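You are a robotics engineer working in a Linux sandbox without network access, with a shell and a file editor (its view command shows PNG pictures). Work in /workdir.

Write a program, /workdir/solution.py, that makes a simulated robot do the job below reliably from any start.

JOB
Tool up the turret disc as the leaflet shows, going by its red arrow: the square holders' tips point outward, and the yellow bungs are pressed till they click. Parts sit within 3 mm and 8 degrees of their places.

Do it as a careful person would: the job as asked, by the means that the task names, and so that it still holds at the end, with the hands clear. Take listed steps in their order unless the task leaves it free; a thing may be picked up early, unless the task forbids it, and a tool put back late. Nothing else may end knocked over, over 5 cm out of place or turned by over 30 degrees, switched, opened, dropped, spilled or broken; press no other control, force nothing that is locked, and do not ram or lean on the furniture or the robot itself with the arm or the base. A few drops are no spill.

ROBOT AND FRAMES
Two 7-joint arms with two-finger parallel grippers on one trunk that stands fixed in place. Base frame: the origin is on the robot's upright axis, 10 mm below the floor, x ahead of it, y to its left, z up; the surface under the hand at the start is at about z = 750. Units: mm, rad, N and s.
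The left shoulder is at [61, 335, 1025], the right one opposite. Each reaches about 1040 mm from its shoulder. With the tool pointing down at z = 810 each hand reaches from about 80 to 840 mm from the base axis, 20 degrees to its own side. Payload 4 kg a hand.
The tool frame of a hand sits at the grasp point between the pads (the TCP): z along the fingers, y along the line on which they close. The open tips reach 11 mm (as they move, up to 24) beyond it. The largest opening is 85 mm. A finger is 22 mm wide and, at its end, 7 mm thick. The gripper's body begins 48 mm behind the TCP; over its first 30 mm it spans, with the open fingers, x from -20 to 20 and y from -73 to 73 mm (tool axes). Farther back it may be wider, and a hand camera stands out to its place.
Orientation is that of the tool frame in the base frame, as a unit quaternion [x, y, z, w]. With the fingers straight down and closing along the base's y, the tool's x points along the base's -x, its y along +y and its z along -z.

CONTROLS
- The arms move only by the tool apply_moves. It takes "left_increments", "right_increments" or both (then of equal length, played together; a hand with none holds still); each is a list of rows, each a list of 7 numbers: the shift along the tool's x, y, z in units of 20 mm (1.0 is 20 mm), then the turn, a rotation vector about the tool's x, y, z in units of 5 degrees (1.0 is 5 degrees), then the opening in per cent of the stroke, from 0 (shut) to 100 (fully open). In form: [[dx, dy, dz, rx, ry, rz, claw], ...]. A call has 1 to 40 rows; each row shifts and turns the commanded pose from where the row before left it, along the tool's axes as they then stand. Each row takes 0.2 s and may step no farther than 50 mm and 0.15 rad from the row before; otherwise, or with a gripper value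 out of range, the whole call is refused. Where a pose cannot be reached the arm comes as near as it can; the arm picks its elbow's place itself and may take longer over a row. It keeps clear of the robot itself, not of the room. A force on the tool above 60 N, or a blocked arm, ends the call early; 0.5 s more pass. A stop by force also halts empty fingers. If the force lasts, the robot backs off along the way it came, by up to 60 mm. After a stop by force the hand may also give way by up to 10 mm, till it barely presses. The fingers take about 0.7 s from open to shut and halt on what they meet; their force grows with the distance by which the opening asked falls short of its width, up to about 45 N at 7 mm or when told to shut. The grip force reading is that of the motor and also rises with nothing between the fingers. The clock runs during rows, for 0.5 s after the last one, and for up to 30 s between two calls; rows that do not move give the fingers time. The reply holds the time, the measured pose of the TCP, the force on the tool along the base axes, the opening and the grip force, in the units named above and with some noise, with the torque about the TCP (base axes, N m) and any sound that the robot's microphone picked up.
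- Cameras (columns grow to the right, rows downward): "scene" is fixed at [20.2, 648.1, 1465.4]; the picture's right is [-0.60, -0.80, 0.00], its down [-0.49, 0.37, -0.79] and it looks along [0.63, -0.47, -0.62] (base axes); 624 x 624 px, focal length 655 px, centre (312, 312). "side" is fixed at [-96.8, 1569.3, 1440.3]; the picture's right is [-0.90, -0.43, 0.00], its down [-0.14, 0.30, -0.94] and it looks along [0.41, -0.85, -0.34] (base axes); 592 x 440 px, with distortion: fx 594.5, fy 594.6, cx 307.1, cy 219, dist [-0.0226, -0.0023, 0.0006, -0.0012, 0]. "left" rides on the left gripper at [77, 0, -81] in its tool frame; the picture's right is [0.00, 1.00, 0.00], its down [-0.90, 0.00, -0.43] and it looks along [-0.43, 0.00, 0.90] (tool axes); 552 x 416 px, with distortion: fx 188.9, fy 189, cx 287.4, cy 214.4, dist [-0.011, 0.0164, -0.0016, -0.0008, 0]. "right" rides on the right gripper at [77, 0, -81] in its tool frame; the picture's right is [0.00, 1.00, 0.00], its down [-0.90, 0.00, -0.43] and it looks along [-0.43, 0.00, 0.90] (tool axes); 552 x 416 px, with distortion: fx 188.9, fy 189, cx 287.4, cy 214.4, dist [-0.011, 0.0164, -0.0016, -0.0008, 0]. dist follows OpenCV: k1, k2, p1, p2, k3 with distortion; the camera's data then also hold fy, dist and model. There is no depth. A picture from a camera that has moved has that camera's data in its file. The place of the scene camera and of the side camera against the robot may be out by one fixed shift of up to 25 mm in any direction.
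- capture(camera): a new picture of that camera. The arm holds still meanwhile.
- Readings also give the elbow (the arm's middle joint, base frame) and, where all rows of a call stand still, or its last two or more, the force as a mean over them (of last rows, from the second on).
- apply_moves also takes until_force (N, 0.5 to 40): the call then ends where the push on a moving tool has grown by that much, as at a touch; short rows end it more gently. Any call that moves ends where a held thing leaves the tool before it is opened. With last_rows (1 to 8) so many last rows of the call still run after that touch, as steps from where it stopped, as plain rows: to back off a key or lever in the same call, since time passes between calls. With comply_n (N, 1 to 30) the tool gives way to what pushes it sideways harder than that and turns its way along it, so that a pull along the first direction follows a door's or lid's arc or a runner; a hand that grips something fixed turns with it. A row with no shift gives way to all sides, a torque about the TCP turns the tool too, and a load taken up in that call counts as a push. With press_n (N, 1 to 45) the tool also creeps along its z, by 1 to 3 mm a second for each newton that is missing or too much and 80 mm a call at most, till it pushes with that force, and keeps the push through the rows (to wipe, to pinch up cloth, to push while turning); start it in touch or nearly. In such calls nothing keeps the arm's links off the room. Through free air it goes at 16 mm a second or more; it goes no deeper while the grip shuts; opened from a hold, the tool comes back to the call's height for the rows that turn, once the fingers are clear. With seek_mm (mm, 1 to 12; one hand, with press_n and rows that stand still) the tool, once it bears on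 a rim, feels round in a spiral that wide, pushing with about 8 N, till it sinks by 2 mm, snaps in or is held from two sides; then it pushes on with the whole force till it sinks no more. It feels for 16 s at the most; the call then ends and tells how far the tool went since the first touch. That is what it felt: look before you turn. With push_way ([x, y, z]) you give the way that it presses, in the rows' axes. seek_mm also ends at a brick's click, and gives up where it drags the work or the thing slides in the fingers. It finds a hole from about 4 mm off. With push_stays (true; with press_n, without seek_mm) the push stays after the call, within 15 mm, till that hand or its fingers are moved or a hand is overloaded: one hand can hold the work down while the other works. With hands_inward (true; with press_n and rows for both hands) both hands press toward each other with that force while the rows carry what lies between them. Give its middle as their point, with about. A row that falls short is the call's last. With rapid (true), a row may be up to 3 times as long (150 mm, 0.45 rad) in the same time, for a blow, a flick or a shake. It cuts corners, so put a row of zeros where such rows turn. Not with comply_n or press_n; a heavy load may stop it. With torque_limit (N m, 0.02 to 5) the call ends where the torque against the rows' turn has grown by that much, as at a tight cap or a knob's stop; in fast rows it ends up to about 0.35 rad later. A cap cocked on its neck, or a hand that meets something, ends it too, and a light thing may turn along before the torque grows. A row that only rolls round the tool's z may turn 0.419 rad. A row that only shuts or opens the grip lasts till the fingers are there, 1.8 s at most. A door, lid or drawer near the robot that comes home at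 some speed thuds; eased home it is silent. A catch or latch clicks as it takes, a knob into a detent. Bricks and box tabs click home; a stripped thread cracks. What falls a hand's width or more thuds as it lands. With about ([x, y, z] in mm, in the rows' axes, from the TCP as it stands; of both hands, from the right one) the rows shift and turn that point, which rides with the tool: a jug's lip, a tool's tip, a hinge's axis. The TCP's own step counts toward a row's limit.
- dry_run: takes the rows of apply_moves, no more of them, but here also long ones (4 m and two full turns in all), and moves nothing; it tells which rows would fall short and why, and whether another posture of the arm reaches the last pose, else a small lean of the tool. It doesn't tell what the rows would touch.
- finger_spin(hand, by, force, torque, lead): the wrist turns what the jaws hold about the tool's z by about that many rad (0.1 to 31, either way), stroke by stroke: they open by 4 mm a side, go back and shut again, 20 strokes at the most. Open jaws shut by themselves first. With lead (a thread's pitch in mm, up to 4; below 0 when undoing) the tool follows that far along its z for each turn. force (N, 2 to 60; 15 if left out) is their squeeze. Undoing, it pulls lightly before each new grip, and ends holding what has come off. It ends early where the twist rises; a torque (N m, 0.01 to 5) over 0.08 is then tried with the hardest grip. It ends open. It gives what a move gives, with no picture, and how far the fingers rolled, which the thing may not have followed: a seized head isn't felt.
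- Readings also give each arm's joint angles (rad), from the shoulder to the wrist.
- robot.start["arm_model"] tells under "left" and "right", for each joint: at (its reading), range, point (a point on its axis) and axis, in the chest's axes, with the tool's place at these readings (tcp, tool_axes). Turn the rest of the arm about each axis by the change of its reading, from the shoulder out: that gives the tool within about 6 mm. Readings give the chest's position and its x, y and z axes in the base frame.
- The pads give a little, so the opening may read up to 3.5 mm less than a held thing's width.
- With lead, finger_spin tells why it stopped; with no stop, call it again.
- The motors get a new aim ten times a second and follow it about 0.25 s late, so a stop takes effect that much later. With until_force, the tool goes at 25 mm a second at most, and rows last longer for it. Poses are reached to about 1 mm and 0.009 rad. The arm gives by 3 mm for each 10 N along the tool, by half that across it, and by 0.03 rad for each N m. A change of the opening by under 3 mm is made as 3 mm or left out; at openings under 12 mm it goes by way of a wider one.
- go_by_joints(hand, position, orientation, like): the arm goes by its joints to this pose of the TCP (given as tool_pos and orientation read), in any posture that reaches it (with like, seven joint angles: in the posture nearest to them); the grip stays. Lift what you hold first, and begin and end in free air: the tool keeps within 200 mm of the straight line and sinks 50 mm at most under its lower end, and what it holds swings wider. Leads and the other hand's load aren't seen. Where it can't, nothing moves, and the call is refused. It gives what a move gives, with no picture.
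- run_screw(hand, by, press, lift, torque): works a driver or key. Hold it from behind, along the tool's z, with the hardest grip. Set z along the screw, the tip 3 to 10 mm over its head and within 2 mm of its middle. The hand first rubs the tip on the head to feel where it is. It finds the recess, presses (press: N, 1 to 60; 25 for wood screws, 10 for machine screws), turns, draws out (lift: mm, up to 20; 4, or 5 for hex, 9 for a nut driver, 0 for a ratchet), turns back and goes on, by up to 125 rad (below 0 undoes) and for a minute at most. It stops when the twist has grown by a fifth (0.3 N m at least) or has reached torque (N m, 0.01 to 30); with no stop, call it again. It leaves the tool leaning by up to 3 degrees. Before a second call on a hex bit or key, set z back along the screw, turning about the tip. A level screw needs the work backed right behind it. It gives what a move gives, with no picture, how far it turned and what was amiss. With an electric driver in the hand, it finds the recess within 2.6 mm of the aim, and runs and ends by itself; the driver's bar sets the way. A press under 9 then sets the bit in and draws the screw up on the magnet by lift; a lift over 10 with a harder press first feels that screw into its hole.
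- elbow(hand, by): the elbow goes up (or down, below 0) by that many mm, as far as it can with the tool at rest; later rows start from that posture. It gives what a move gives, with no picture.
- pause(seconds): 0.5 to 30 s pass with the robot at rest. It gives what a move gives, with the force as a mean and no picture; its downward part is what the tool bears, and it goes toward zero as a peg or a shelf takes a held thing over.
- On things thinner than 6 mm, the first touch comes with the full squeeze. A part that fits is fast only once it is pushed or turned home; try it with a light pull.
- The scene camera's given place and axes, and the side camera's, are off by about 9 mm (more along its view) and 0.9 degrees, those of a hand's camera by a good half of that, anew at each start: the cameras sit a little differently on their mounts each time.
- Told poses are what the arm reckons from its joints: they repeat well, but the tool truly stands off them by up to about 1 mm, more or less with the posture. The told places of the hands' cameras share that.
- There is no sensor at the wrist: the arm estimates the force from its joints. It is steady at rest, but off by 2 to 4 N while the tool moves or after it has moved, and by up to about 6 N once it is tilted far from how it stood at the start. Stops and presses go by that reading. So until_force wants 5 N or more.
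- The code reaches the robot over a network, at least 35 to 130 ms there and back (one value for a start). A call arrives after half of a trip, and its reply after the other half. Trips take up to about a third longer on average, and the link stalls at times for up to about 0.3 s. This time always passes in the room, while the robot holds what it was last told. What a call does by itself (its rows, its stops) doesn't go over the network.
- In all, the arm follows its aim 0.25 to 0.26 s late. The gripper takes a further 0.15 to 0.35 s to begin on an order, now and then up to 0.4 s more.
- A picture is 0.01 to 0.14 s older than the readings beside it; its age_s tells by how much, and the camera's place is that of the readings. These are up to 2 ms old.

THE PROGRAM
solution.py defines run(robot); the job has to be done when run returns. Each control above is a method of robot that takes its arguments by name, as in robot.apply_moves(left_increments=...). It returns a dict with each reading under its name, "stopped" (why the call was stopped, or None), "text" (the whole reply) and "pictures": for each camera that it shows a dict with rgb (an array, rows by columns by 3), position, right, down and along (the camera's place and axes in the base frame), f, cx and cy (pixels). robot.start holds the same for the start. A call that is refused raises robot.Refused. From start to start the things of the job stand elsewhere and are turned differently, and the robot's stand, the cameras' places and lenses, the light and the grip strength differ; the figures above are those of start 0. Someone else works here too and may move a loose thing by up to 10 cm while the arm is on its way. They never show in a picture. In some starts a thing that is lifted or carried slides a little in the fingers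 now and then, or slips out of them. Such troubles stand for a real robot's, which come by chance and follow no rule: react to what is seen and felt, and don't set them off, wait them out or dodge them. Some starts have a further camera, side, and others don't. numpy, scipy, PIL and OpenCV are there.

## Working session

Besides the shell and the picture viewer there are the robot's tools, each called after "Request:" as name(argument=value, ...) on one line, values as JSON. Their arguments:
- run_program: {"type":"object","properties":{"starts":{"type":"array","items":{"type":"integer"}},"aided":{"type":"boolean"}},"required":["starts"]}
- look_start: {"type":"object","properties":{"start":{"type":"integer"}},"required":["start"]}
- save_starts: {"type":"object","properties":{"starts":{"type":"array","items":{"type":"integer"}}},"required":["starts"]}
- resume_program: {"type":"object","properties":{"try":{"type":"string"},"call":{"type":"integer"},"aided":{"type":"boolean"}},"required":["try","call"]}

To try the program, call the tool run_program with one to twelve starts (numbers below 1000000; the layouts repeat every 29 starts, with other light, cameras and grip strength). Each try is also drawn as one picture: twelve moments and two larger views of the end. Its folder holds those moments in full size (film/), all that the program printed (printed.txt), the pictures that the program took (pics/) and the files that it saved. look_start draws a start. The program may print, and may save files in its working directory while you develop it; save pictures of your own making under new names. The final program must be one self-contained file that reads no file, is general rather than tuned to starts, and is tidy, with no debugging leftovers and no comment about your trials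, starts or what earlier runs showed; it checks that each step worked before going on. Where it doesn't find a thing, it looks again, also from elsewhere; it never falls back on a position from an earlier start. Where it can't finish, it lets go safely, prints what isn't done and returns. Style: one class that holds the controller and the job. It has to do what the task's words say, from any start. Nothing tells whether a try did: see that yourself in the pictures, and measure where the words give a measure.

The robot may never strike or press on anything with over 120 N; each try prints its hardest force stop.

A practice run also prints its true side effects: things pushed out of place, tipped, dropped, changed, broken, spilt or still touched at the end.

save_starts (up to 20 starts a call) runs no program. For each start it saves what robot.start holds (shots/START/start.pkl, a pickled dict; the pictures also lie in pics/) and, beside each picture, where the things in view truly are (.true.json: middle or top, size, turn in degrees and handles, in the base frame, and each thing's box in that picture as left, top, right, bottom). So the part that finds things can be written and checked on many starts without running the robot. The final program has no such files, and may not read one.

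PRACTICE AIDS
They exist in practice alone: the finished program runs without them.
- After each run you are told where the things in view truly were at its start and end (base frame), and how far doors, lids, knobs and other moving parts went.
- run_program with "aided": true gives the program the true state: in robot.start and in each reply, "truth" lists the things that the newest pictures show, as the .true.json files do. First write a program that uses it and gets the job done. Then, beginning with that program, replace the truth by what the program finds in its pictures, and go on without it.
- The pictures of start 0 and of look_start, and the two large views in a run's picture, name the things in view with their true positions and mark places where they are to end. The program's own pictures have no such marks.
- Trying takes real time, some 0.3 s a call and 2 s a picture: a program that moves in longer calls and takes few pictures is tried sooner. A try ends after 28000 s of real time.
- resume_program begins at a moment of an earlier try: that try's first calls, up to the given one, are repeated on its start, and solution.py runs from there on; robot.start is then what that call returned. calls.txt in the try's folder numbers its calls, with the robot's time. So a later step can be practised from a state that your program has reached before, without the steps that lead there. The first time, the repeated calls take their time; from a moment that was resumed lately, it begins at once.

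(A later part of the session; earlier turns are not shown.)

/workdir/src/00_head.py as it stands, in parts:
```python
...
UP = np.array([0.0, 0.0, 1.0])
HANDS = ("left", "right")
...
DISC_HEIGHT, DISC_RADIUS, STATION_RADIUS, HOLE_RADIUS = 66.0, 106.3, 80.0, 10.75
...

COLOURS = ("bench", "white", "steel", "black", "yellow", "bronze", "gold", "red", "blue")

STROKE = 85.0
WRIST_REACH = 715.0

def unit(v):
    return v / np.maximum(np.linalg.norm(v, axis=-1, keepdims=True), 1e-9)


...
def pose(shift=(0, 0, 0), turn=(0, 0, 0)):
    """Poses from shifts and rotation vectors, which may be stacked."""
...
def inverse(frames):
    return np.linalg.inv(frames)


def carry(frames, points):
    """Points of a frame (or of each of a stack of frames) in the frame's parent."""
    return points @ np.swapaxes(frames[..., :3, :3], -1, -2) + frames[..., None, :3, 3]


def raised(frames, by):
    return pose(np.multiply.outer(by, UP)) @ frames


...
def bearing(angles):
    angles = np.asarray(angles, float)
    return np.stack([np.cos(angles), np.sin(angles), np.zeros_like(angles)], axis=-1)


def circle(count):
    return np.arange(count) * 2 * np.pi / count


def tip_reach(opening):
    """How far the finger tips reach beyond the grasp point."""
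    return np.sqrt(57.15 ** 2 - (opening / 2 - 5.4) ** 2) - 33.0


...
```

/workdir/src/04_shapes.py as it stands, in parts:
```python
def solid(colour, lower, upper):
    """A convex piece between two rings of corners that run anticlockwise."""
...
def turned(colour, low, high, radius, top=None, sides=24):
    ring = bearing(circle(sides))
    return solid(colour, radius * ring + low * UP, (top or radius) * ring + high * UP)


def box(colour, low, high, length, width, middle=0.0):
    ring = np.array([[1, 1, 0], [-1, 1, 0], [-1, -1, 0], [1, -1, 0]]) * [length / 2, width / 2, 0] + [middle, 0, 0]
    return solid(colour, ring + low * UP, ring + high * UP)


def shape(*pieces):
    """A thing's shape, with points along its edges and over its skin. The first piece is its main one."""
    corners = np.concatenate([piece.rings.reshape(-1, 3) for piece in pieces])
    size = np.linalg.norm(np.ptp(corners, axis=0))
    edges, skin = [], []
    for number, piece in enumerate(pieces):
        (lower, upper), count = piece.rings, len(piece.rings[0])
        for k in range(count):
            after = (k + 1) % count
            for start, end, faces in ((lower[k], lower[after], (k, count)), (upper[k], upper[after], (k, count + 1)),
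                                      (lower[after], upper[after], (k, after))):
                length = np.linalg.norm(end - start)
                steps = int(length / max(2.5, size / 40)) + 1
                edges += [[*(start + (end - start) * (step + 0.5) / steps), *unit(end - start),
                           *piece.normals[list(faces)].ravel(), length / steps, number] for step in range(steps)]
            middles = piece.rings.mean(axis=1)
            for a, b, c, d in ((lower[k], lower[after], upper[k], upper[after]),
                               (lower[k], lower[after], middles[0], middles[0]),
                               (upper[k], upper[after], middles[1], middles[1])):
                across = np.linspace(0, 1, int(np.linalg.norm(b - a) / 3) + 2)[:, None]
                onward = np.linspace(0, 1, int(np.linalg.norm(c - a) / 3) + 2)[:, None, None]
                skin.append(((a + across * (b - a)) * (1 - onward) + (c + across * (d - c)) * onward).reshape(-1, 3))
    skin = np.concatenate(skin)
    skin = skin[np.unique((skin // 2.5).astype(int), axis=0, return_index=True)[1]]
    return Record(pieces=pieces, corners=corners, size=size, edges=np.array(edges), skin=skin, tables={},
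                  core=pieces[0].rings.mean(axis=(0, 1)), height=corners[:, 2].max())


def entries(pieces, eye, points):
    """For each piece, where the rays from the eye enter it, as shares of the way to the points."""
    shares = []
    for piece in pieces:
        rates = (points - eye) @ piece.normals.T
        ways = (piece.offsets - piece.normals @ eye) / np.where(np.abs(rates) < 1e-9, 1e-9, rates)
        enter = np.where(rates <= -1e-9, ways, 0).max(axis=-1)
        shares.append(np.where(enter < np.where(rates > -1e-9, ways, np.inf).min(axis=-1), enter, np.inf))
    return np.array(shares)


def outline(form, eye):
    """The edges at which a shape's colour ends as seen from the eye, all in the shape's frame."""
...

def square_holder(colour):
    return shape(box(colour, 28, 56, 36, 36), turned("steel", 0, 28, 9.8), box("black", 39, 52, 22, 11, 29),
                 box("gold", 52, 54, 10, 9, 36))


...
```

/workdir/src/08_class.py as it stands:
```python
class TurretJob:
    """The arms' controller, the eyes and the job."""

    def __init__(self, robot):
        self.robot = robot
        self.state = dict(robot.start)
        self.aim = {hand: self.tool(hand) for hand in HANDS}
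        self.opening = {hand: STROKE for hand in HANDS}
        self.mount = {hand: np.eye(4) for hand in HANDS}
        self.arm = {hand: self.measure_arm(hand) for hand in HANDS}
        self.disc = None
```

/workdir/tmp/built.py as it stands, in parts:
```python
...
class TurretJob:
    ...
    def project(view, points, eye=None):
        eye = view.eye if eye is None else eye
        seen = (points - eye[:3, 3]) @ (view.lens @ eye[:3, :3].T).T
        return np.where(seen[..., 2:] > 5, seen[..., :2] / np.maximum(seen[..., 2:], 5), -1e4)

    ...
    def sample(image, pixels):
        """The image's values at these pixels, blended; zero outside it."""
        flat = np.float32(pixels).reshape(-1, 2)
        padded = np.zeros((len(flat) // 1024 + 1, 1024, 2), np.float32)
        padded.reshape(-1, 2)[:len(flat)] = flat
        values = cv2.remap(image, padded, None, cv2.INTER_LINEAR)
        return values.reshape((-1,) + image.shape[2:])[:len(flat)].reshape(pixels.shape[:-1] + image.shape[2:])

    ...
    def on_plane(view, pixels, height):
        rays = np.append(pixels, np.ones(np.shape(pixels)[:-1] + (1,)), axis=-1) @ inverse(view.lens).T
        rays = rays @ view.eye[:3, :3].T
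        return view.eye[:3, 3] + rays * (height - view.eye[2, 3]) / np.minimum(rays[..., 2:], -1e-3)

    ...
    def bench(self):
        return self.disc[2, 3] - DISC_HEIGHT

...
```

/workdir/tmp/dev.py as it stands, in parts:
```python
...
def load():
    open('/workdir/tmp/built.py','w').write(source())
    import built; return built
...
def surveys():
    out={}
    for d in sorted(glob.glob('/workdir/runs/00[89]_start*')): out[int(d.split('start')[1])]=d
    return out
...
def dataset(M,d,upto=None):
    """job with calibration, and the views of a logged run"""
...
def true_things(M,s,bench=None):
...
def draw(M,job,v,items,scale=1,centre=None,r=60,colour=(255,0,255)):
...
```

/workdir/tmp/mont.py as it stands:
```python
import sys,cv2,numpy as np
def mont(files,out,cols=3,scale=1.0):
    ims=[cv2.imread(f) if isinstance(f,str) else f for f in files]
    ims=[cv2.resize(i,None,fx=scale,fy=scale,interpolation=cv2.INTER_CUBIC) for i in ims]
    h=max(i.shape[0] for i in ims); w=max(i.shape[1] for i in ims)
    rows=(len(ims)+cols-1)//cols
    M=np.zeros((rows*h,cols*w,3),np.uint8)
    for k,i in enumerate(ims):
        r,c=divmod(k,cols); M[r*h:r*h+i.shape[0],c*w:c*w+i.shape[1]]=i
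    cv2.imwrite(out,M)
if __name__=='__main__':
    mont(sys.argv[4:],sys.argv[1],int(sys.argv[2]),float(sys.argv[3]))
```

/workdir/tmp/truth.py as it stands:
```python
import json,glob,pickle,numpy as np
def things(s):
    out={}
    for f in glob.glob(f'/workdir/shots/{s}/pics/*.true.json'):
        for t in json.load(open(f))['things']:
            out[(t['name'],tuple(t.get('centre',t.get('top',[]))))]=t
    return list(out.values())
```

View /workdir/tmp/a.png

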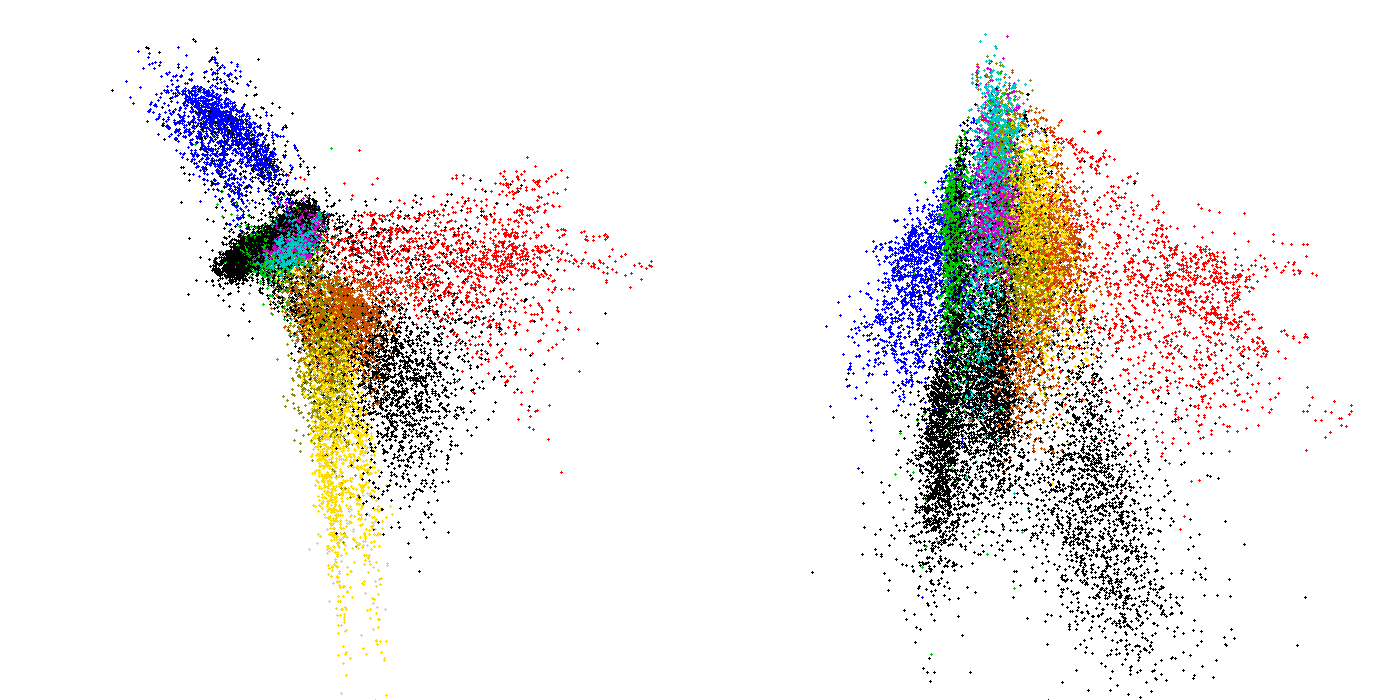

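```bash
cd /workdir && python - <<'E'
s=open('src/00_head.py').read()
s=s.replace('''COLOURS = ("bench", "white", "steel", "black", "yellow", "bronze", "gold", "red", "blue")
''','''# Strong colours as hue, spread of hue and least saturation, all against the green of the bench.
HUES = {"yellow": (1.25, 0.3, 0.3), "bronze": (0.75, 0.4, 0.17), "gold": (1.1, 0.4, 0.15),
        "red": (0.03, 0.35, 0.3), "blue": (-2.05, 0.6, 0.2)}
COLOURS = ("bench", "white", "steel", "black", *HUES)
''')
s=s.replace('''def tip_reach''','''def ramp(values, start, end):
    return np.clip((values - start) / (end - start), 0, 1)


def lattice(*axes):
    return np.stack(np.meshgrid(*axes, indexing="ij"), axis=-1).reshape(-1, len(axes))


def tip_reach''')
open('src/00_head.py','w').write(s)
s=open('src/04_shapes.py').read()
s=s.replace('''def shape(*pieces):
    """A thing's shape, with points along its edges and over its skin. The first piece is its main one."""''','''def shape(*pieces, rests=()):
    """A thing's shape, with points along its edges and over its skin. The first piece is its main one.

    rests are the turns about x and y at which it can lie on a level surface, besides upright."""''')
s=s[:s.index('    return Record(pieces=pieces')]+'''    core = pieces[0].rings.mean(axis=(0, 1))
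    resting = pose(turn=[(x, y, 0) for x, y in ((0, 0), *rests)]) @ pose(-core)
    return Record(pieces=pieces, corners=corners, size=size, edges=np.array(edges), skin=skin, core=core,
                  height=corners[:, 2].max(), round=len(pieces[0].rings[0]) > 4, probes=np.zeros((288, 48, 7), "f"),
                  rests=raised(resting, -carry(resting, corners)[..., 2].min(axis=1)))
'''+s[s.index('\n\ndef entries'):]
s=s[:s.index('def square_holder')]+'''def probes(form, eyes):
    """For each eye, points spread along the outline: their places, outward directions and colours."""
    sights = unit(eyes - form.core)
    slots = (np.round(np.arctan2(sights[:, 1], sights[:, 0]) * 12 / np.pi).astype(int) % 24 * 12
             + np.minimum(np.arccos(sights[:, 2]) * 12 / np.pi, 11).astype(int))
    for slot in set(slots[form.probes[slots, 0, 6] == 0]):
        around, down = slot // 12 * np.pi / 12, (slot % 12 + 0.5) * np.pi / 12
        seen = outline(form, form.core + (250 + form.size) * (np.sin(down) * bearing(around) + np.cos(down) * UP))
        shares = np.cumsum(seen.lengths * np.where(seen.colours == COLOURS.index("steel"), 0.4, 1))
        picks = np.searchsorted(shares, (np.arange(48) + 0.5) / 48 * shares[-1])
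        form.probes[slot] = np.column_stack([seen.points, seen.outward, seen.colours])[picks]
    return form.probes[slots]


def square_holder(colour):
    return shape(box(colour, 28, 56, 36, 36), turned("steel", 0, 28, 9.8), box("black", 39, 52, 22, 11, 29),
                 box("gold", 52, 54, 10, 9, 36), rests=[(np.pi, 0), (LEVEL, 0), (-LEVEL, 0), (0, -LEVEL)])


def block(height, length, width):
    return shape(box("white", 0, height, length, width), rests=[(LEVEL, 0), (0, LEVEL)])


LEVEL = np.pi / 2
SLAB = box("white", 0, 1, 4, 420, -2).rings[0]
SHAPES = {
    "bung": shape(turned("yellow", 10, 13, 15), turned("yellow", 0, 10, 9.75), turned("yellow", 13, 27, 7.8),
                  rests=[(0, 1.09), (0, 2.04), (0, np.pi)]),
    "blue holder": square_holder("blue"),
    "red holder": square_holder("red"),
    "round holder": shape(turned("black", 28, 59.5, 17.5), turned("steel", 0, 28, 9.8), rests=[(0, LEVEL), (0, np.pi)]),
    "sleeve": shape(turned("bronze", 0, 24, 9.8), turned("bronze", 24, 34, 13.3), turned("black", 34, 34.05, 6),
                    turned("black", -0.05, 0, 6), rests=[(0, 1.42), (0, np.pi)]),
    "drill": shape(turned("gold", 0, 96, 5.75), turned("gold", 96, 100, 5.75, 0.5), rests=[(0, LEVEL)]),
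    "countersink": shape(turned("black", 55, 63, 11.2), turned("black", 0, 55, 5.75),
                         turned("black", 63, 74, 11.2, 0.5), rests=[(0, 1.47)]),
    "reamer": shape(turned("steel", 76, 110, 7.8), turned("steel", 0, 76, 5.5), rests=[(0, 1.55), (0, np.pi)]),
    "drill block": block(30, 159, 50),
    "short block": block(38, 132, 60),
    "long block": block(38, 202, 60),
    "leaflet": shape(solid("white", SLAB, SLAB + [-139, 0, 262]), box("white", 0, 2, 190, 420, -97)),
    "disc": shape(turned("steel", -DISC_HEIGHT, 0, DISC_RADIUS + 0.5), turned("steel", 0, 5, 65),
                  box("black", -DISC_HEIGHT, 12 - DISC_HEIGHT, 180, 180)),
}


'''
open('src/04_shapes.py','w').write(s)
E
cat > src/40_things.py <<'E'

    # -------------------------------------------------------------- the things on the bench

    def screen(self, views, things):
        """Notes in each view how high the given things stand in its sight, and sorts its pixels by colour."""
        for view in views:
            height, width = view.open.shape
            view.cover = np.full((height // 2 + 1, width // 2 + 1), -np.inf, "f")
            for thing in things:
                local = inverse(thing.pose)
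                for piece in SHAPES[thing.kind].pieces:
                    corners = self.project(view, carry(thing.pose, piece.rings.reshape(-1, 3))) / 2
                    low, high = np.clip([corners.min(axis=0), corners.max(axis=0) + 2], 0, view.cover.shape[::-1])
                    if corners.min() < -4000:
                        low, high = (0, 0), view.cover.shape[::-1]
                    cells = lattice(range(int(low[0]), int(high[0])), range(int(low[1]), int(high[1]))).astype(int)
                    eye = view.eye[:3, 3]
                    ends = self.on_plane(view, 2.0 * cells + 0.5, eye[2] - 1)
                    drops = entries([piece], carry(local, eye[None])[0], carry(local, ends))[0]
                    np.maximum.at(view.cover, (cells[:, 1], cells[:, 0]), eye[2] - drops)
            if not hasattr(view, "shades"):
                self.shade(view)

    def shade(self, view):
        """Rates each pixel from 0 to 100 for each colour, and as -1 where it shows nothing."""
        logs = np.log(cv2.GaussianBlur(view.rgb, (0, 0), 0.7) + 6)
        tones = np.dstack([logs[..., 0] - logs[..., 1], logs[..., 2] - logs[..., 1], logs.mean(axis=2)])
        spots = carry(self.disc, lattice(np.arange(-200, 201, 12), np.arange(-500, 501, 12), [-DISC_HEIGHT]))
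        pixels = self.project(view, spots)
        bare = self.sample(tones, pixels)[(self.sample(view.open, pixels) > 0)
                                          & (self.sample(np.maximum(view.cover, 0), pixels / 2) < 1)]
        if len(bare) > 60:
            bare = bare[bare[:, 2] >= np.percentile(bare[:, 2], 30)]
            self.green[view.camera] = np.median(bare[bare[:, 0] <= np.percentile(bare[:, 0], 70)], axis=0)
        red, blue, light = np.moveaxis(tones - self.green[view.camera], 2, 0)
        hue, saturation = np.arctan2(0.02 - blue, red - 0.12), np.hypot(0.02 - blue, red - 0.12)
        dull = ramp(saturation, 0.26, 0.14)
        white = ramp(red, 0.05, 0.13) * dull * ramp(light, -1.0, -0.6)
        shades = [ramp(red, 0.11, 0.05) * ramp(np.abs(blue), 0.16, 0.08) * ramp(light, -0.9, -0.5), white,
                  white, ramp(light, -0.3, -0.85) * np.maximum(dull, ramp(light, -0.9, -1.3))]
        shades += [ramp(np.abs(hue - middle), 1.5 * spread, 0.6 * spread) * ramp(saturation, 0.6 * least, 1.4 * least)
                   * ramp(light, -1.6, -1.1) for middle, spread, least in HUES.values()]
        view.shades = np.where(view.open[..., None] > 0, np.int8(100 * np.dstack(shades)), np.int8(-1))

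    def shades_at(self, view, points, colours=slice(None)):
        """The view's ratings at these points, and whether it shows them."""
        pixels = np.clip(self.project(view, points) + 0.5, 0, np.array(view.open.shape[::-1]) - 1).astype(np.int32)
        xs, ys = pixels[..., 0], pixels[..., 1]
        return view.shades[ys, xs, colours], (view.open[ys, xs] > 0) & (view.cover[ys // 2, xs // 2] < points[..., 2] + 1)

    def rate(self, kind, poses, views, gap=2.5):
        """How well the views show a thing's outline at each pose, from 0 to 1, and how much of it they see."""
        form = SHAPES[kind]
        cores = carry(poses, form.core[None])[:, 0]
        total, weight = np.zeros(len(poses)), np.zeros(len(poses))
        for view in views:
            sights = view.eye[:3, 3] - cores
            ranges = np.linalg.norm(sights, axis=1)
            middles = np.abs(self.project(view, cores) / view.open.shape[::-1] - 0.5).max(axis=1)
            near = np.flatnonzero((ranges < 420 + form.size) & (middles < 0.52 + form.size / 600))
            if len(near):
                rows = probes(form, (sights[near, None] @ poses[near, :3, :3])[:, 0] + form.core)
                colours = rows[..., 6].astype(int)
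                (inner, seen), (outer, open_) = (
                    self.shades_at(view, carry(poses[near], rows[..., :3] + step * rows[..., 3:6]), colours)
                    for step in (-gap, gap))
                counts = (seen & open_) * np.minimum(270 / ranges[near, None], 1.2) ** 2
                total[near] += (counts * (inner - outer)).mean(axis=1) / 100
                weight[near] += counts.mean(axis=1)
        return total / (weight + 0.25), weight

    def climb(self, kind, poses, views, steps, free=False):
        """Moves each pose to where it rates best: along its support or, if free, in every way."""
        form = SHAPES[kind]
        moves = np.vstack([np.eye(6), -np.eye(6)]) if free else lattice(*[(0, -1, 1)] * 3) @ np.eye(6)[[0, 1, 5]]
        moves = np.vstack([np.zeros(6), moves])
        for step in steps:
            cores = carry(poses, form.core[None])
            tries = pose(cores + step * moves[:, :3], 3 * step / form.size * moves[:, 3:]) @ pose(-cores) @ poses[:, None]
            scores = self.rate(kind, tries.reshape(-1, 4, 4), views, np.clip(step + 1.5, 2, 3 + form.size / 80))[0]
            poses = tries[np.arange(len(poses)), scores.reshape(len(poses), -1).argmax(axis=1)]
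        return poses

    def support(self, points, things):
        """The height of the bench, or of the disc or block, under each point."""
        tops = np.full(points.shape[:-1], self.bench)
        for thing in things:
            if thing.kind == "disc" or thing.kind in BLOCKS:
                local = inverse(thing.pose)
                sky = carry(thing.pose, SHAPES[thing.kind].core[None])[0] + 1e6 * UP
                drops = entries(SHAPES[thing.kind].pieces, carry(local, sky[None])[0], carry(local, points))
                tops = np.maximum(tops, sky[2] - drops.min(axis=0) * (sky[2] - points[..., 2]))
        return tops

    def layer(self, views, points):
        """The mean ratings of the views at these points, for every colour."""
        total, weight = np.zeros((len(points), len(COLOURS)), "f"), np.full(len(points), 0.2)
        for view in views:
            ranges = np.linalg.norm(points - view.eye[:3, 3], axis=1)
            near = np.flatnonzero(ranges < 520)
            shades, seen = self.shades_at(view, points[near])
            counts = seen * np.minimum(270 / ranges[near], 1.2) ** 2
            total[near] += shades * counts[:, None] / 100
            weight[near] += counts
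        return total / weight[:, None]

    def candidates(self, kinds, views, known, cells):
        """Likely poses of things of these kinds on the chosen cells of the bench's grid, and in its holes."""
        floor = self.grid[cells]
        floor[:, 2] = self.support(floor, known)
        layers, found = {}, []
        for kind in kinds:
            form, seeds = SHAPES[kind], []
            blur = np.clip(np.ptp(form.pieces[0].rings[..., :2], axis=(0, 1)).min() / 2.5, 5, 25) / CELL
            for rest in form.rests:
                lift = 6 * round(carry(rest, form.core[None])[0, 2] / 6) if kind != "leaflet" else 30
                if lift not in layers:
                    layers[lift] = self.layer(views, floor + lift * UP)
                blobs = np.zeros(cells.shape, "f")
                blobs[cells] = layers[lift][:, form.pieces[0].colour]
                blobs = ndimage.gaussian_filter(blobs, blur) - ndimage.gaussian_filter(blobs, 2.5 * blur)
                peaks = (blobs * (blobs == ndimage.maximum_filter(blobs, 3)))[cells]
                spots = floor[[k for k in np.argsort(-peaks)[:25] if peaks[k] > 0.02]]
                spins = circle(1 if form.round and abs(rest[2, 2]) > 0.99 else 24)
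                if len(spots):
                    tries = pose(spots[:, None], np.outer(spins, UP)) @ rest
                    scores = self.rate(kind, tries.reshape(-1, 4, 4), views, 4 + form.size / 80)[0].reshape(len(spots), -1)
                    seeds += [(scores[k, j], tries[k, j]) for k in range(len(spots))
                              for j in np.argsort(-scores[k])[:1 if form.round else 4]]
            seeds = [seed for _, seed in sorted(seeds, key=lambda seed: -seed[0])[:16]]
            steps = np.array((4, 3, 2, 1.2, 0.7) if form.size < 130 else (14, 14, 9, 9, 6, 4, 2, 1))
            poses = list(self.climb(kind, np.array(seeds), views, steps)) if seeds else []
            holes = self.holes(kind, known)
            if holes:
                poses += list(self.climb(kind, np.array(holes), views, (0.7, 0.5)))
            if poses:
                scores = self.rate(kind, np.array(poses), views)[0]
                found += [Record(kind=kind, pose=place, score=score) for place, score in zip(poses, scores)]
        return sorted(found, key=lambda thing: -thing.score)

    def holes(self, kind, known):
        """Poses at which a part of this kind may stand in the blocks' holes."""
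        poses = []
        for thing in known:
            takes, offsets, foot = BLOCKS.get(thing.kind, ((), (), 0))
            if kind in takes and thing.pose[2, 2] > 0.9:
                poses += [thing.pose @ pose((offset, 0, foot), spin * UP) for offset in offsets
                          for spin in circle(1 if SHAPES[kind].round else 12)]
        return poses

    @staticmethod
    def overlap(one, other):
        """Whether two things would take up the same room."""
        for first, second in ((one, other), (other, one)):
            points = carry(inverse(second.pose) @ first.pose, SHAPES[first.kind].skin[::7])
            inside = [(points @ piece.normals.T - piece.offsets).max(axis=1) < 3 for piece in SHAPES[second.kind].pieces]
            if np.any(inside, axis=0).mean() > 0.08:
                return True
        return False

    def choose(self, found, wanted, least):
        """The best candidates that leave each other room, up to the wanted number of each kind."""
        chosen = []
        for thing in found:
            if (thing.score > least and sum(other.kind == thing.kind for other in chosen) < wanted.count(thing.kind)
                    and not any(self.overlap(thing, other) for other in chosen)):
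                chosen.append(thing)
        return chosen

    def map_bench(self, views):
        """Lays a grid over the bench and marks the cells that lie on it."""
        xs, ys = np.arange(-480.0, 400.0, CELL), np.arange(-700.0, 700.0, CELL)
        self.grid = carry(self.disc, lattice(xs, ys, [-DISC_HEIGHT])).reshape(len(xs), len(ys), 3)
        green = self.layer(views, self.grid.reshape(-1, 3))[:, 0].reshape(len(xs), len(ys)) > 0.5
        patches, count = ndimage.label(ndimage.binary_opening(green, iterations=3))
        largest = patches == np.argmax(np.bincount(patches.ravel())[1:]) + 1
        top = np.zeros(green.shape, np.uint8)
        self.top = cv2.fillConvexPoly(top, cv2.convexHull(cv2.findNonZero(np.uint8(largest))), 1) > 0
E
python - <<'E'
s=open('/workdir/src/00_head.py').read()
s=s.replace('STROKE = 85.0\n','''TOOLS = ("drill", "countersink", "reamer")
# For each block: what it takes, where its holes lie along it, and how high their bottoms are.
BLOCKS = {"drill block": (TOOLS, (-55, 0, 55), 5),
          "short block": (("red holder", "blue holder", "round holder"), (-35, 35), 8),
          "long block": (("red holder", "blue holder", "round holder"), (-70, 0, 70), 8)}
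PARTS = ["bung"] * 3 + ["blue holder", "red holder"] + ["round holder"] * 3 + ["sleeve"] * 3 + list(TOOLS)

CELL = 5.0
STROKE = 85.0
''')
open('/workdir/src/00_head.py','w').write(s)
s=open('/workdir/src/08_class.py').read()
s=s.replace('        self.disc = None\n','        self.green = {hand: np.array([-0.16, -0.16, 4.86]) for hand in HANDS}\n        self.disc = None\n')
open('/workdir/src/08_class.py','w').write(s)
E
cat > tmp/t4.py <<'E'
import dev,numpy as np,sys,time,cv2
from mont import mont
M=dev.load(); R=M.Record
S=dev.surveys()
for s in ([int(a) for a in sys.argv[1:]] or S):
    job,views=dev.dataset(M,S[s]); t0=time.time()
    known=[R(kind='disc',pose=job.disc)]
    job.screen(views,known); job.map_bench(views); t1=time.time()
    big=list(M.BLOCKS)+['leaflet']
    f1=job.candidates(big,views,known,job.top); ch=job.choose(f1,big,0.1); known+=ch; t2=time.time()
    job.screen(views,known)
    f2=job.candidates(sorted(set(M.PARTS)),views,known,job.top); parts=job.choose(f2,M.PARTS,0.05); t3=time.time()
    T=dev.true_things(M,s); msg=[]
    for th in ch+parts:
        c=M.carry(th.pose,np.array([[0,0,M.SHAPES[th.kind].height/2]]))[0]
        c=M.carry(th.pose,(M.SHAPES[th.kind].corners.min(0)+M.SHAPES[th.kind].corners.max(0))[None]/2)[0]
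        e=[np.array(t['centre'])-c for k,P,t in T if k==th.kind]
        e=min(e,key=np.linalg.norm) if e else np.full(3,np.nan)
        rival=max([o.score for o in f1+f2 if o.kind==th.kind and all(np.linalg.norm(o.pose[:3,3]-p.pose[:3,3])>25 for p in ch+parts if p.kind==o.kind)]+[0])
        msg.append(f"{th.kind[:4]}{'B' if 'block' in th.kind else ''} {th.score:.2f}/{rival:.2f} {np.linalg.norm(e[:2]):.1f}{' !!z%.0f'%e[2] if abs(e[2])>3 else ''}{' ##' if np.linalg.norm(e)>4 else ''}")
    print(s,len(ch),len(parts),'t %.1f %.1f %.1f'%(t1-t0,t2-t1,t3-t2),'; '.join(sorted(msg)),flush=True)
if len(sys.argv)==2:
    mont([dev.draw(M,job,v,[(t.kind,t.pose) for t in known+parts]) for v in views[-13:-4]],'/workdir/tmp/a.png',3,1)
E
cd tmp && python t4.py 14
```

```text
14 4 14 t 1.1 6.0 7.9 blue 0.71/0.14 1.0; bung 0.76/0.78 2.1; bung 0.80/0.78 1.5; bung 0.88/0.78 1.4; coun 0.69/0.34 1.4; dril 0.48/0.25 0.5 !!z5 ##; drilB 0.37/0.46 nan; leaf 0.68/0.35 nan; longB 0.50/0.56 21.9 ##; ream 0.78/0.78 538.4 !!z54 ##; red  0.77/0.12 0.9; roun 0.46/0.47 1.6 !!z-29 ##; roun 0.51/0.47 1.1 !!z-29 ##; roun 0.53/0.47 2.9 !!z-29 ##; shorB 0.74/0.73 2.2; slee 0.70/0.41 1.1; slee 0.77/0.41 1.0; slee 0.77/0.41 1.6
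```

View /workdir/tmp/a.png

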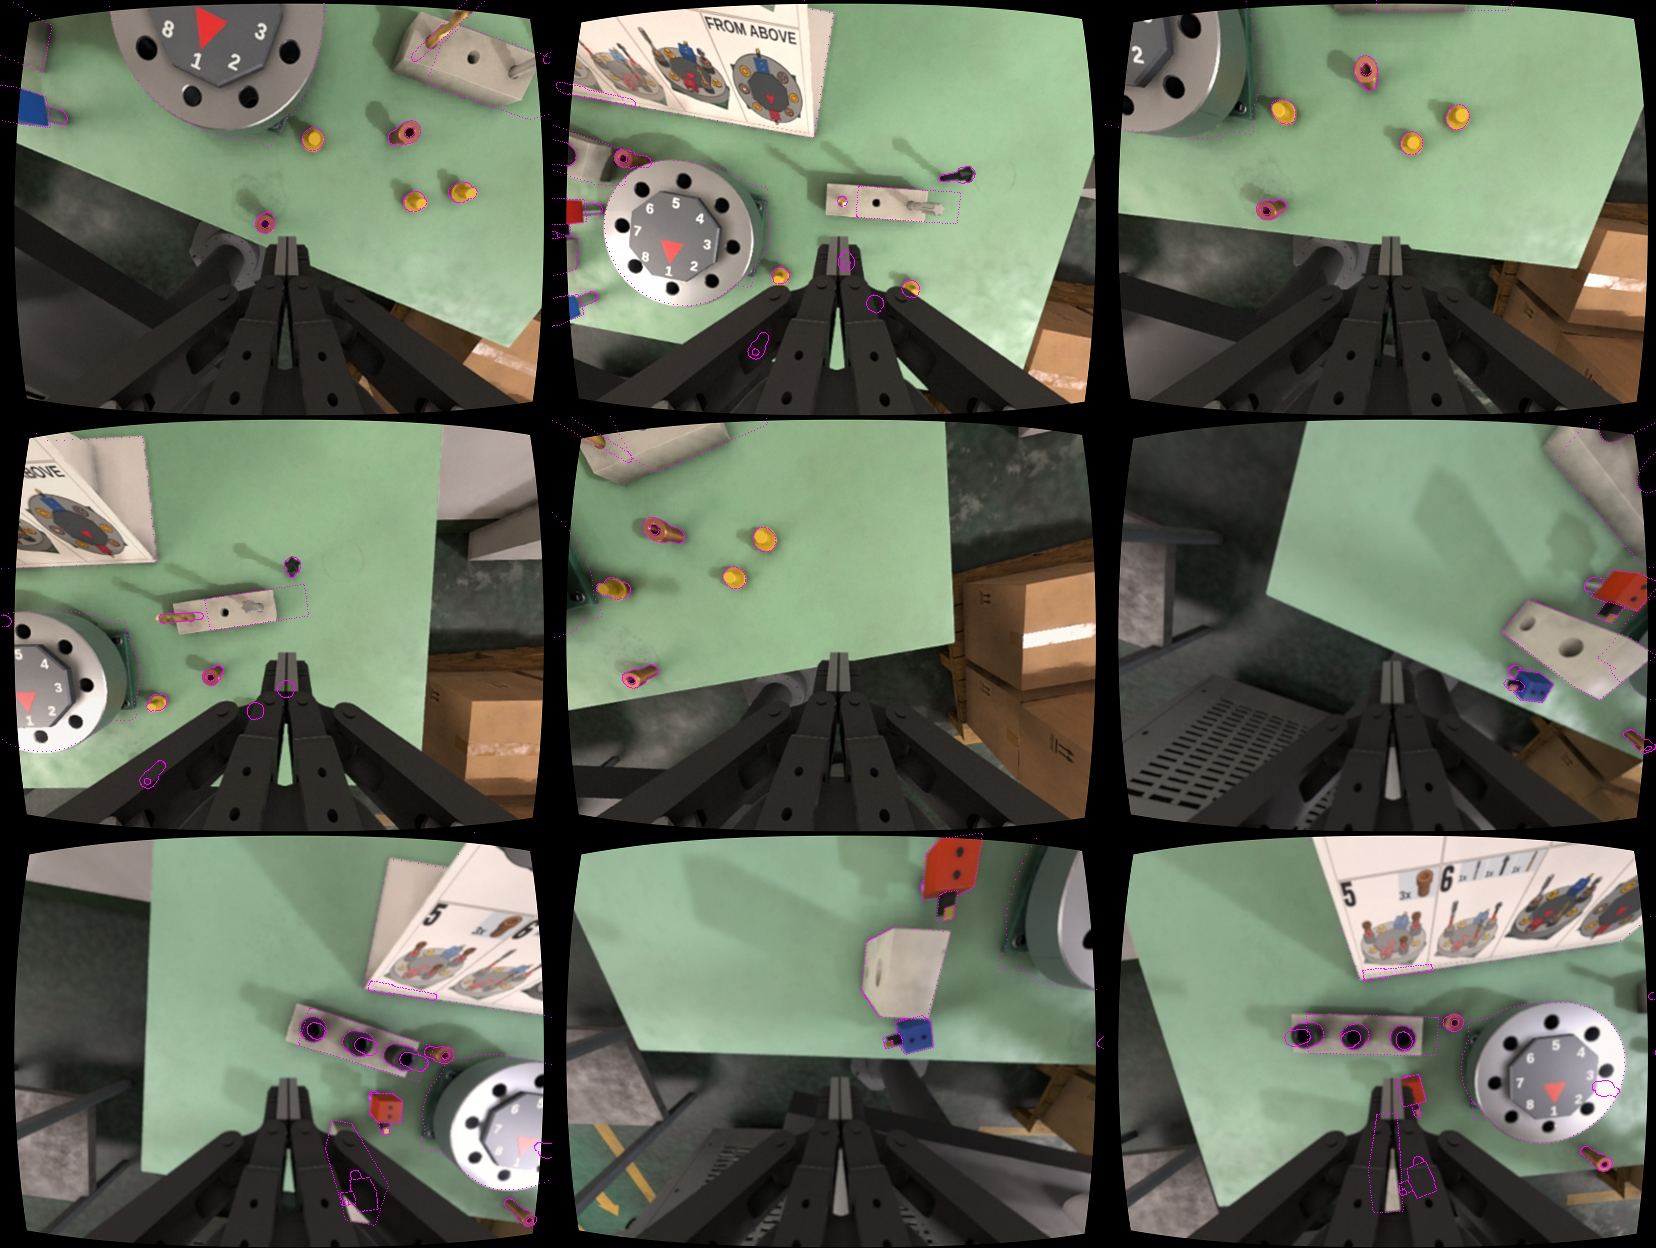

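```bash
cd /workdir && python - <<'E'
s=open('src/40_things.py').read()
s=s.replace('''        moves = np.vstack([np.eye(6), -np.eye(6)]) if free else lattice(*[(0, -1, 1)] * 3) @ np.eye(6)[[0, 1, 5]]
        moves = np.vstack([np.zeros(6), moves])
        for step in steps:
            cores = carry(poses, form.core[None])
            tries = pose(cores + step * moves[:, :3], 3 * step / form.size * moves[:, 3:]) @ pose(-cores) @ poses[:, None]
''','''        ways = np.eye(6) if free else np.eye(6)[[0, 1, 5]]
        moves = np.vstack([np.zeros(6), *(ways * stride for stride in (1, -1, 2.5, -2.5))])
        for step in steps:
            level = np.where(np.abs(poses[:, 2:3, 0]) < np.abs(poses[:, 2:3, 1]), poses[:, :3, 0], poses[:, :3, 1])
            frames = pose(carry(poses, form.core[None])[:, 0], np.outer(np.arctan2(level[:, 1], level[:, 0]), UP))
            shifts = pose(step * moves[:, :3], 3 * step / form.size * moves[:, 3:])
            tries = frames[:, None] @ shifts @ (inverse(frames) @ poses)[:, None]
''')
s=s.replace('''(4, 3, 2, 1.2, 0.7) if form.size < 130 else (14, 14, 9, 9, 6, 4, 2, 1)''','''(3, 2, 2, 1.2, 1, 0.6) if form.size < 130 else (10, 6, 10, 4, 6, 3, 4, 2, 1, 1)''')
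s=s.replace('''            if not hasattr(view, "shades"):
                self.shade(view)
''','''            if not hasattr(view, "shades"):
                self.shade(view)
            covered = cv2.dilate(np.uint8(view.cover > 0), np.ones((3, 3), np.uint8)).repeat(2, 0).repeat(2, 1)
            view.shades[..., COLOURS.index("steel")] = view.shades[..., 1] * (covered[:height, :width] == 0)
''')
s=s.replace('''        view.shades = np.where(view.open[..., None] > 0, np.int8(100 * np.dstack(shades)), np.int8(-1))''','''        view.shades = np.int8(100 * np.dstack(shades))''').replace("for each colour, and as -1 where it shows nothing.","for each colour.")
open('src/40_things.py','w').write(s)
s=open('tmp/t4.py').read()
s=s.replace("all(np.linalg.norm(o.pose[:3,3]-p.pose[:3,3])>25 for p in ch+parts if p.kind==o.kind)","not any(job.overlap(o,p) for p in ch+parts if p.kind==o.kind)")
s=s.replace("""msg.append(f"{th.kind[:4]}""","""
        stats[th.kind].append((th.score,rival,np.linalg.norm(e[:2]),e[2]))
        if np.linalg.norm(e)>3.5 or rival>0.8*th.score or th.score<0.3: msg.append(f"{th.kind[:4]}""").replace("S=dev.surveys()","S=dev.surveys(); import collections; stats=collections.defaultdict(list)")
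s+="""else:
    for k,v in stats.items(): print(k.ljust(14),'score',np.percentile(np.array(v)[:,0],[0,10,50]),'rival',np.percentile(np.array(v)[:,1],[50,100]),'xy',np.nanpercentile(np.array(v)[:,2],[50,90]),'z',np.nanpercentile(np.array(v)[:,3],[10,50,90]))
"""
open('tmp/t4.py','w').write(s)
E
cd tmp && export OMP_NUM_THREADS=1 OPENBLAS_NUM_THREADS=1; (python t4.py 0 1 2 3 4 6 7 9 > o1.txt 2>&1 &  sleep 2; python t4.py 11 14 15 18 19 23 26 28 > o2.txt 2>&1; wait); cat o1.txt o2.txt
```

```text
0 4 14 t 0.8 3.9 6.4 ream 0.47/0.38 485.9 !!z53 ##; shorB 0.66/0.71 0.7
1 4 14 t 0.9 4.0 5.0 bung 0.60/0.23 4.3 ##; coun 0.51/0.33 3.8; ream 0.36/0.31 3.5; shorB 0.64/0.59 3.6
2 4 14 t 0.6 3.0 3.9 leaf 0.18/0.10 nan; ream 0.36/0.36 4.4 ##; roun 0.37/0.17 7.8 !!z9 ##; shorB 0.55/0.54 0.7
3 4 14 t 0.8 3.6 4.3 ream 0.48/0.31 472.0 !!z53 ##; shorB 0.76/0.62 0.7
4 4 14 t 0.9 3.6 4.8 ream 0.42/0.34 209.8 !!z53 ##; shorB 0.74/0.76 2.1
6 4 14 t 0.9 3.6 5.3 leaf 0.24/0.16 nan; ream 0.43/0.36 363.0 !!z53 ##; shorB 0.52/0.61 2.1
7 4 14 t 0.6 2.8 4.1 blue 0.63/0.02 0.7 !!z-29 ##; ream 0.39/0.32 224.9 !!z53 ##; shorB 0.64/0.66 1.3
9 4 14 t 0.8 4.1 5.0 blue 0.57/0.03 16.5 !!z-28 ##; dril 0.63/0.21 1.9 !!z5 ##; drilB 0.53/0.47 30.9 ##; ream 0.45/0.33 177.4 !!z54 ##; red  0.37/0.18 1.7 !!z10 ##; shorB 0.50/0.70 49.6 ##
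numpy/lib/_nanfunctions_impl.py:1406: RuntimeWarning: All-NaN slice encountered
  return _nanquantile_unchecked(
long block     score [0.5  0.64 0.75] rival [0.47 0.52] xy [1.13 1.33] z [0.39 0.53 0.67]
drill block    score [0.53 0.58 0.68] rival [0.46 0.57] xy [ 1.38 17.12] z [-0.12  0.53  1.08]
short block    score [0.5  0.51 0.64] rival [0.64 0.76] xy [ 1.7 17.4] z [0.03 0.53 0.93]
leaflet        score [0.18 0.22 0.36] rival [0.13 0.24] xy [nan nan] z [nan nan nan]
bung           score [0.55 0.71 0.87] rival [0.26 0.35] xy [0.74 2.42] z [-0.77  0.03  1.21]
drill          score [0.62 0.63 0.81] rival [0.24 0.35] xy [1.26 2.53] z [-0.97  0.53  2.13]
round holder   score [0.37 0.49 0.66] rival [0.21 0.27] xy [0.88 2.22] z [-0.02  0.78  1.69]
countersink    score [0.51 0.52 0.67] rival [0.31 0.34] xy [1.17 3.  ] z [0.03 0.53 0.93]
sleeve         score [0.62 0.66 0.8 ] rival [0.23 0.27] xy [1.04 2.09] z [-0.32  0.48  1.17]
blue holder    score [0.57 0.6  0.68] rival [0.04 0.25] xy [1.29 6.34] z [-27.91   1.44   1.7 ]
red holder     score [0.37 0.41 0.54] rival [0.08 0.2 ] xy [0.76 1.45] z [1.03 1.53 4.33]
reamer         score [0.36 0.36 0.42] rival [0.34 0.38] xy [217.34 476.14] z [ 0.35 53.07 53.56]
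11 4 14 t 0.5 3.0 5.0 leaf 0.39/0.10 153.9 ##; ream 0.48/0.40 570.8 !!z53 ##; shorB 0.66/0.56 nan
14 4 14 t 0.9 4.1 5.3 longB 0.69/0.56 3.6; ream 0.44/0.32 545.5 !!z54 ##; shorB 0.74/0.59 1.9
15 4 14 t 0.7 3.1 4.0 
18 4 14 t 0.9 3.9 4.8 ream 0.33/0.32 0.5
19 4 14 t 0.8 3.9 4.8 longB 0.61/0.56 nan; ream 0.53/0.30 402.2 !!z53 ##
23 4 14 t 0.8 4.1 5.6 coun 0.30/0.29 487.6 !!z28 ##; ream 0.48/0.38 217.5 !!z53 ##; shorB 0.66/0.72 1.3
26 4 14 t 0.6 2.9 4.0 coun 0.29/0.27 99.2 !!z28 ##; dril 0.56/0.21 0.3 !!z-32 ##; drilB 0.45/0.43 287.0 !!z-9 ##; leaf 0.21/0.19 nan; longB 0.28/0.56 nan; ream 0.35/0.28 271.2 !!z53 ##; roun 0.21/0.18 664.8 ##
28 4 14 t 0.9 4.2 4.8 ream 0.47/0.41 389.6 !!z53 ##; shorB 0.63/0.72 1.6
drill block    score [0.45 0.6  0.7 ] rival [0.51 0.57] xy [  1.46 201.35] z [-6.6  -0.29 -0.08]
short block    score [0.59 0.62 0.66] rival [0.58 0.72] xy [1.45 1.99] z [-0.15  0.28  0.6 ]
long block     score [0.28 0.51 0.71] rival [0.52 0.56] xy [1.74 3.1 ] z [0.4  0.56 1.03]
leaflet        score [0.21 0.29 0.38] rival [0.11 0.19] xy [ 77.75 138.7 ] z [1.63 1.67 1.71]
sleeve         score [0.33 0.68 0.83] rival [0.21 0.46] xy [0.71 1.59] z [-0.35  0.38  1.  ]
countersink    score [0.29 0.3  0.62] rival [0.29 0.35] xy [  1.24 215.7 ] z [-0.29  0.49 28.11]
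blue holder    score [0.62 0.63 0.68] rival [0.06 0.21] xy [0.67 0.95] z [0.71 1.43 1.86]
drill          score [0.56 0.64 0.78] rival [0.21 0.3 ] xy [0.5  0.99] z [-10.6    0.1    0.53]
bung           score [0.51 0.68 0.88] rival [0.19 0.37] xy [0.79 1.45] z [-0.57  0.36  1.11]
red holder     score [0.39 0.55 0.66] rival [0.1  0.25] xy [0.87 1.52] z [0.71 1.43 1.86]
round holder   score [0.21 0.44 0.6 ] rival [0.21 0.31] xy [1.13 2.05] z [-0.05  0.68  1.3 ]
reamer         score [0.33 0.35 0.46] rival [0.32 0.41] xy [330.4  553.11] z [-0.29 53.06 53.5 ]
```

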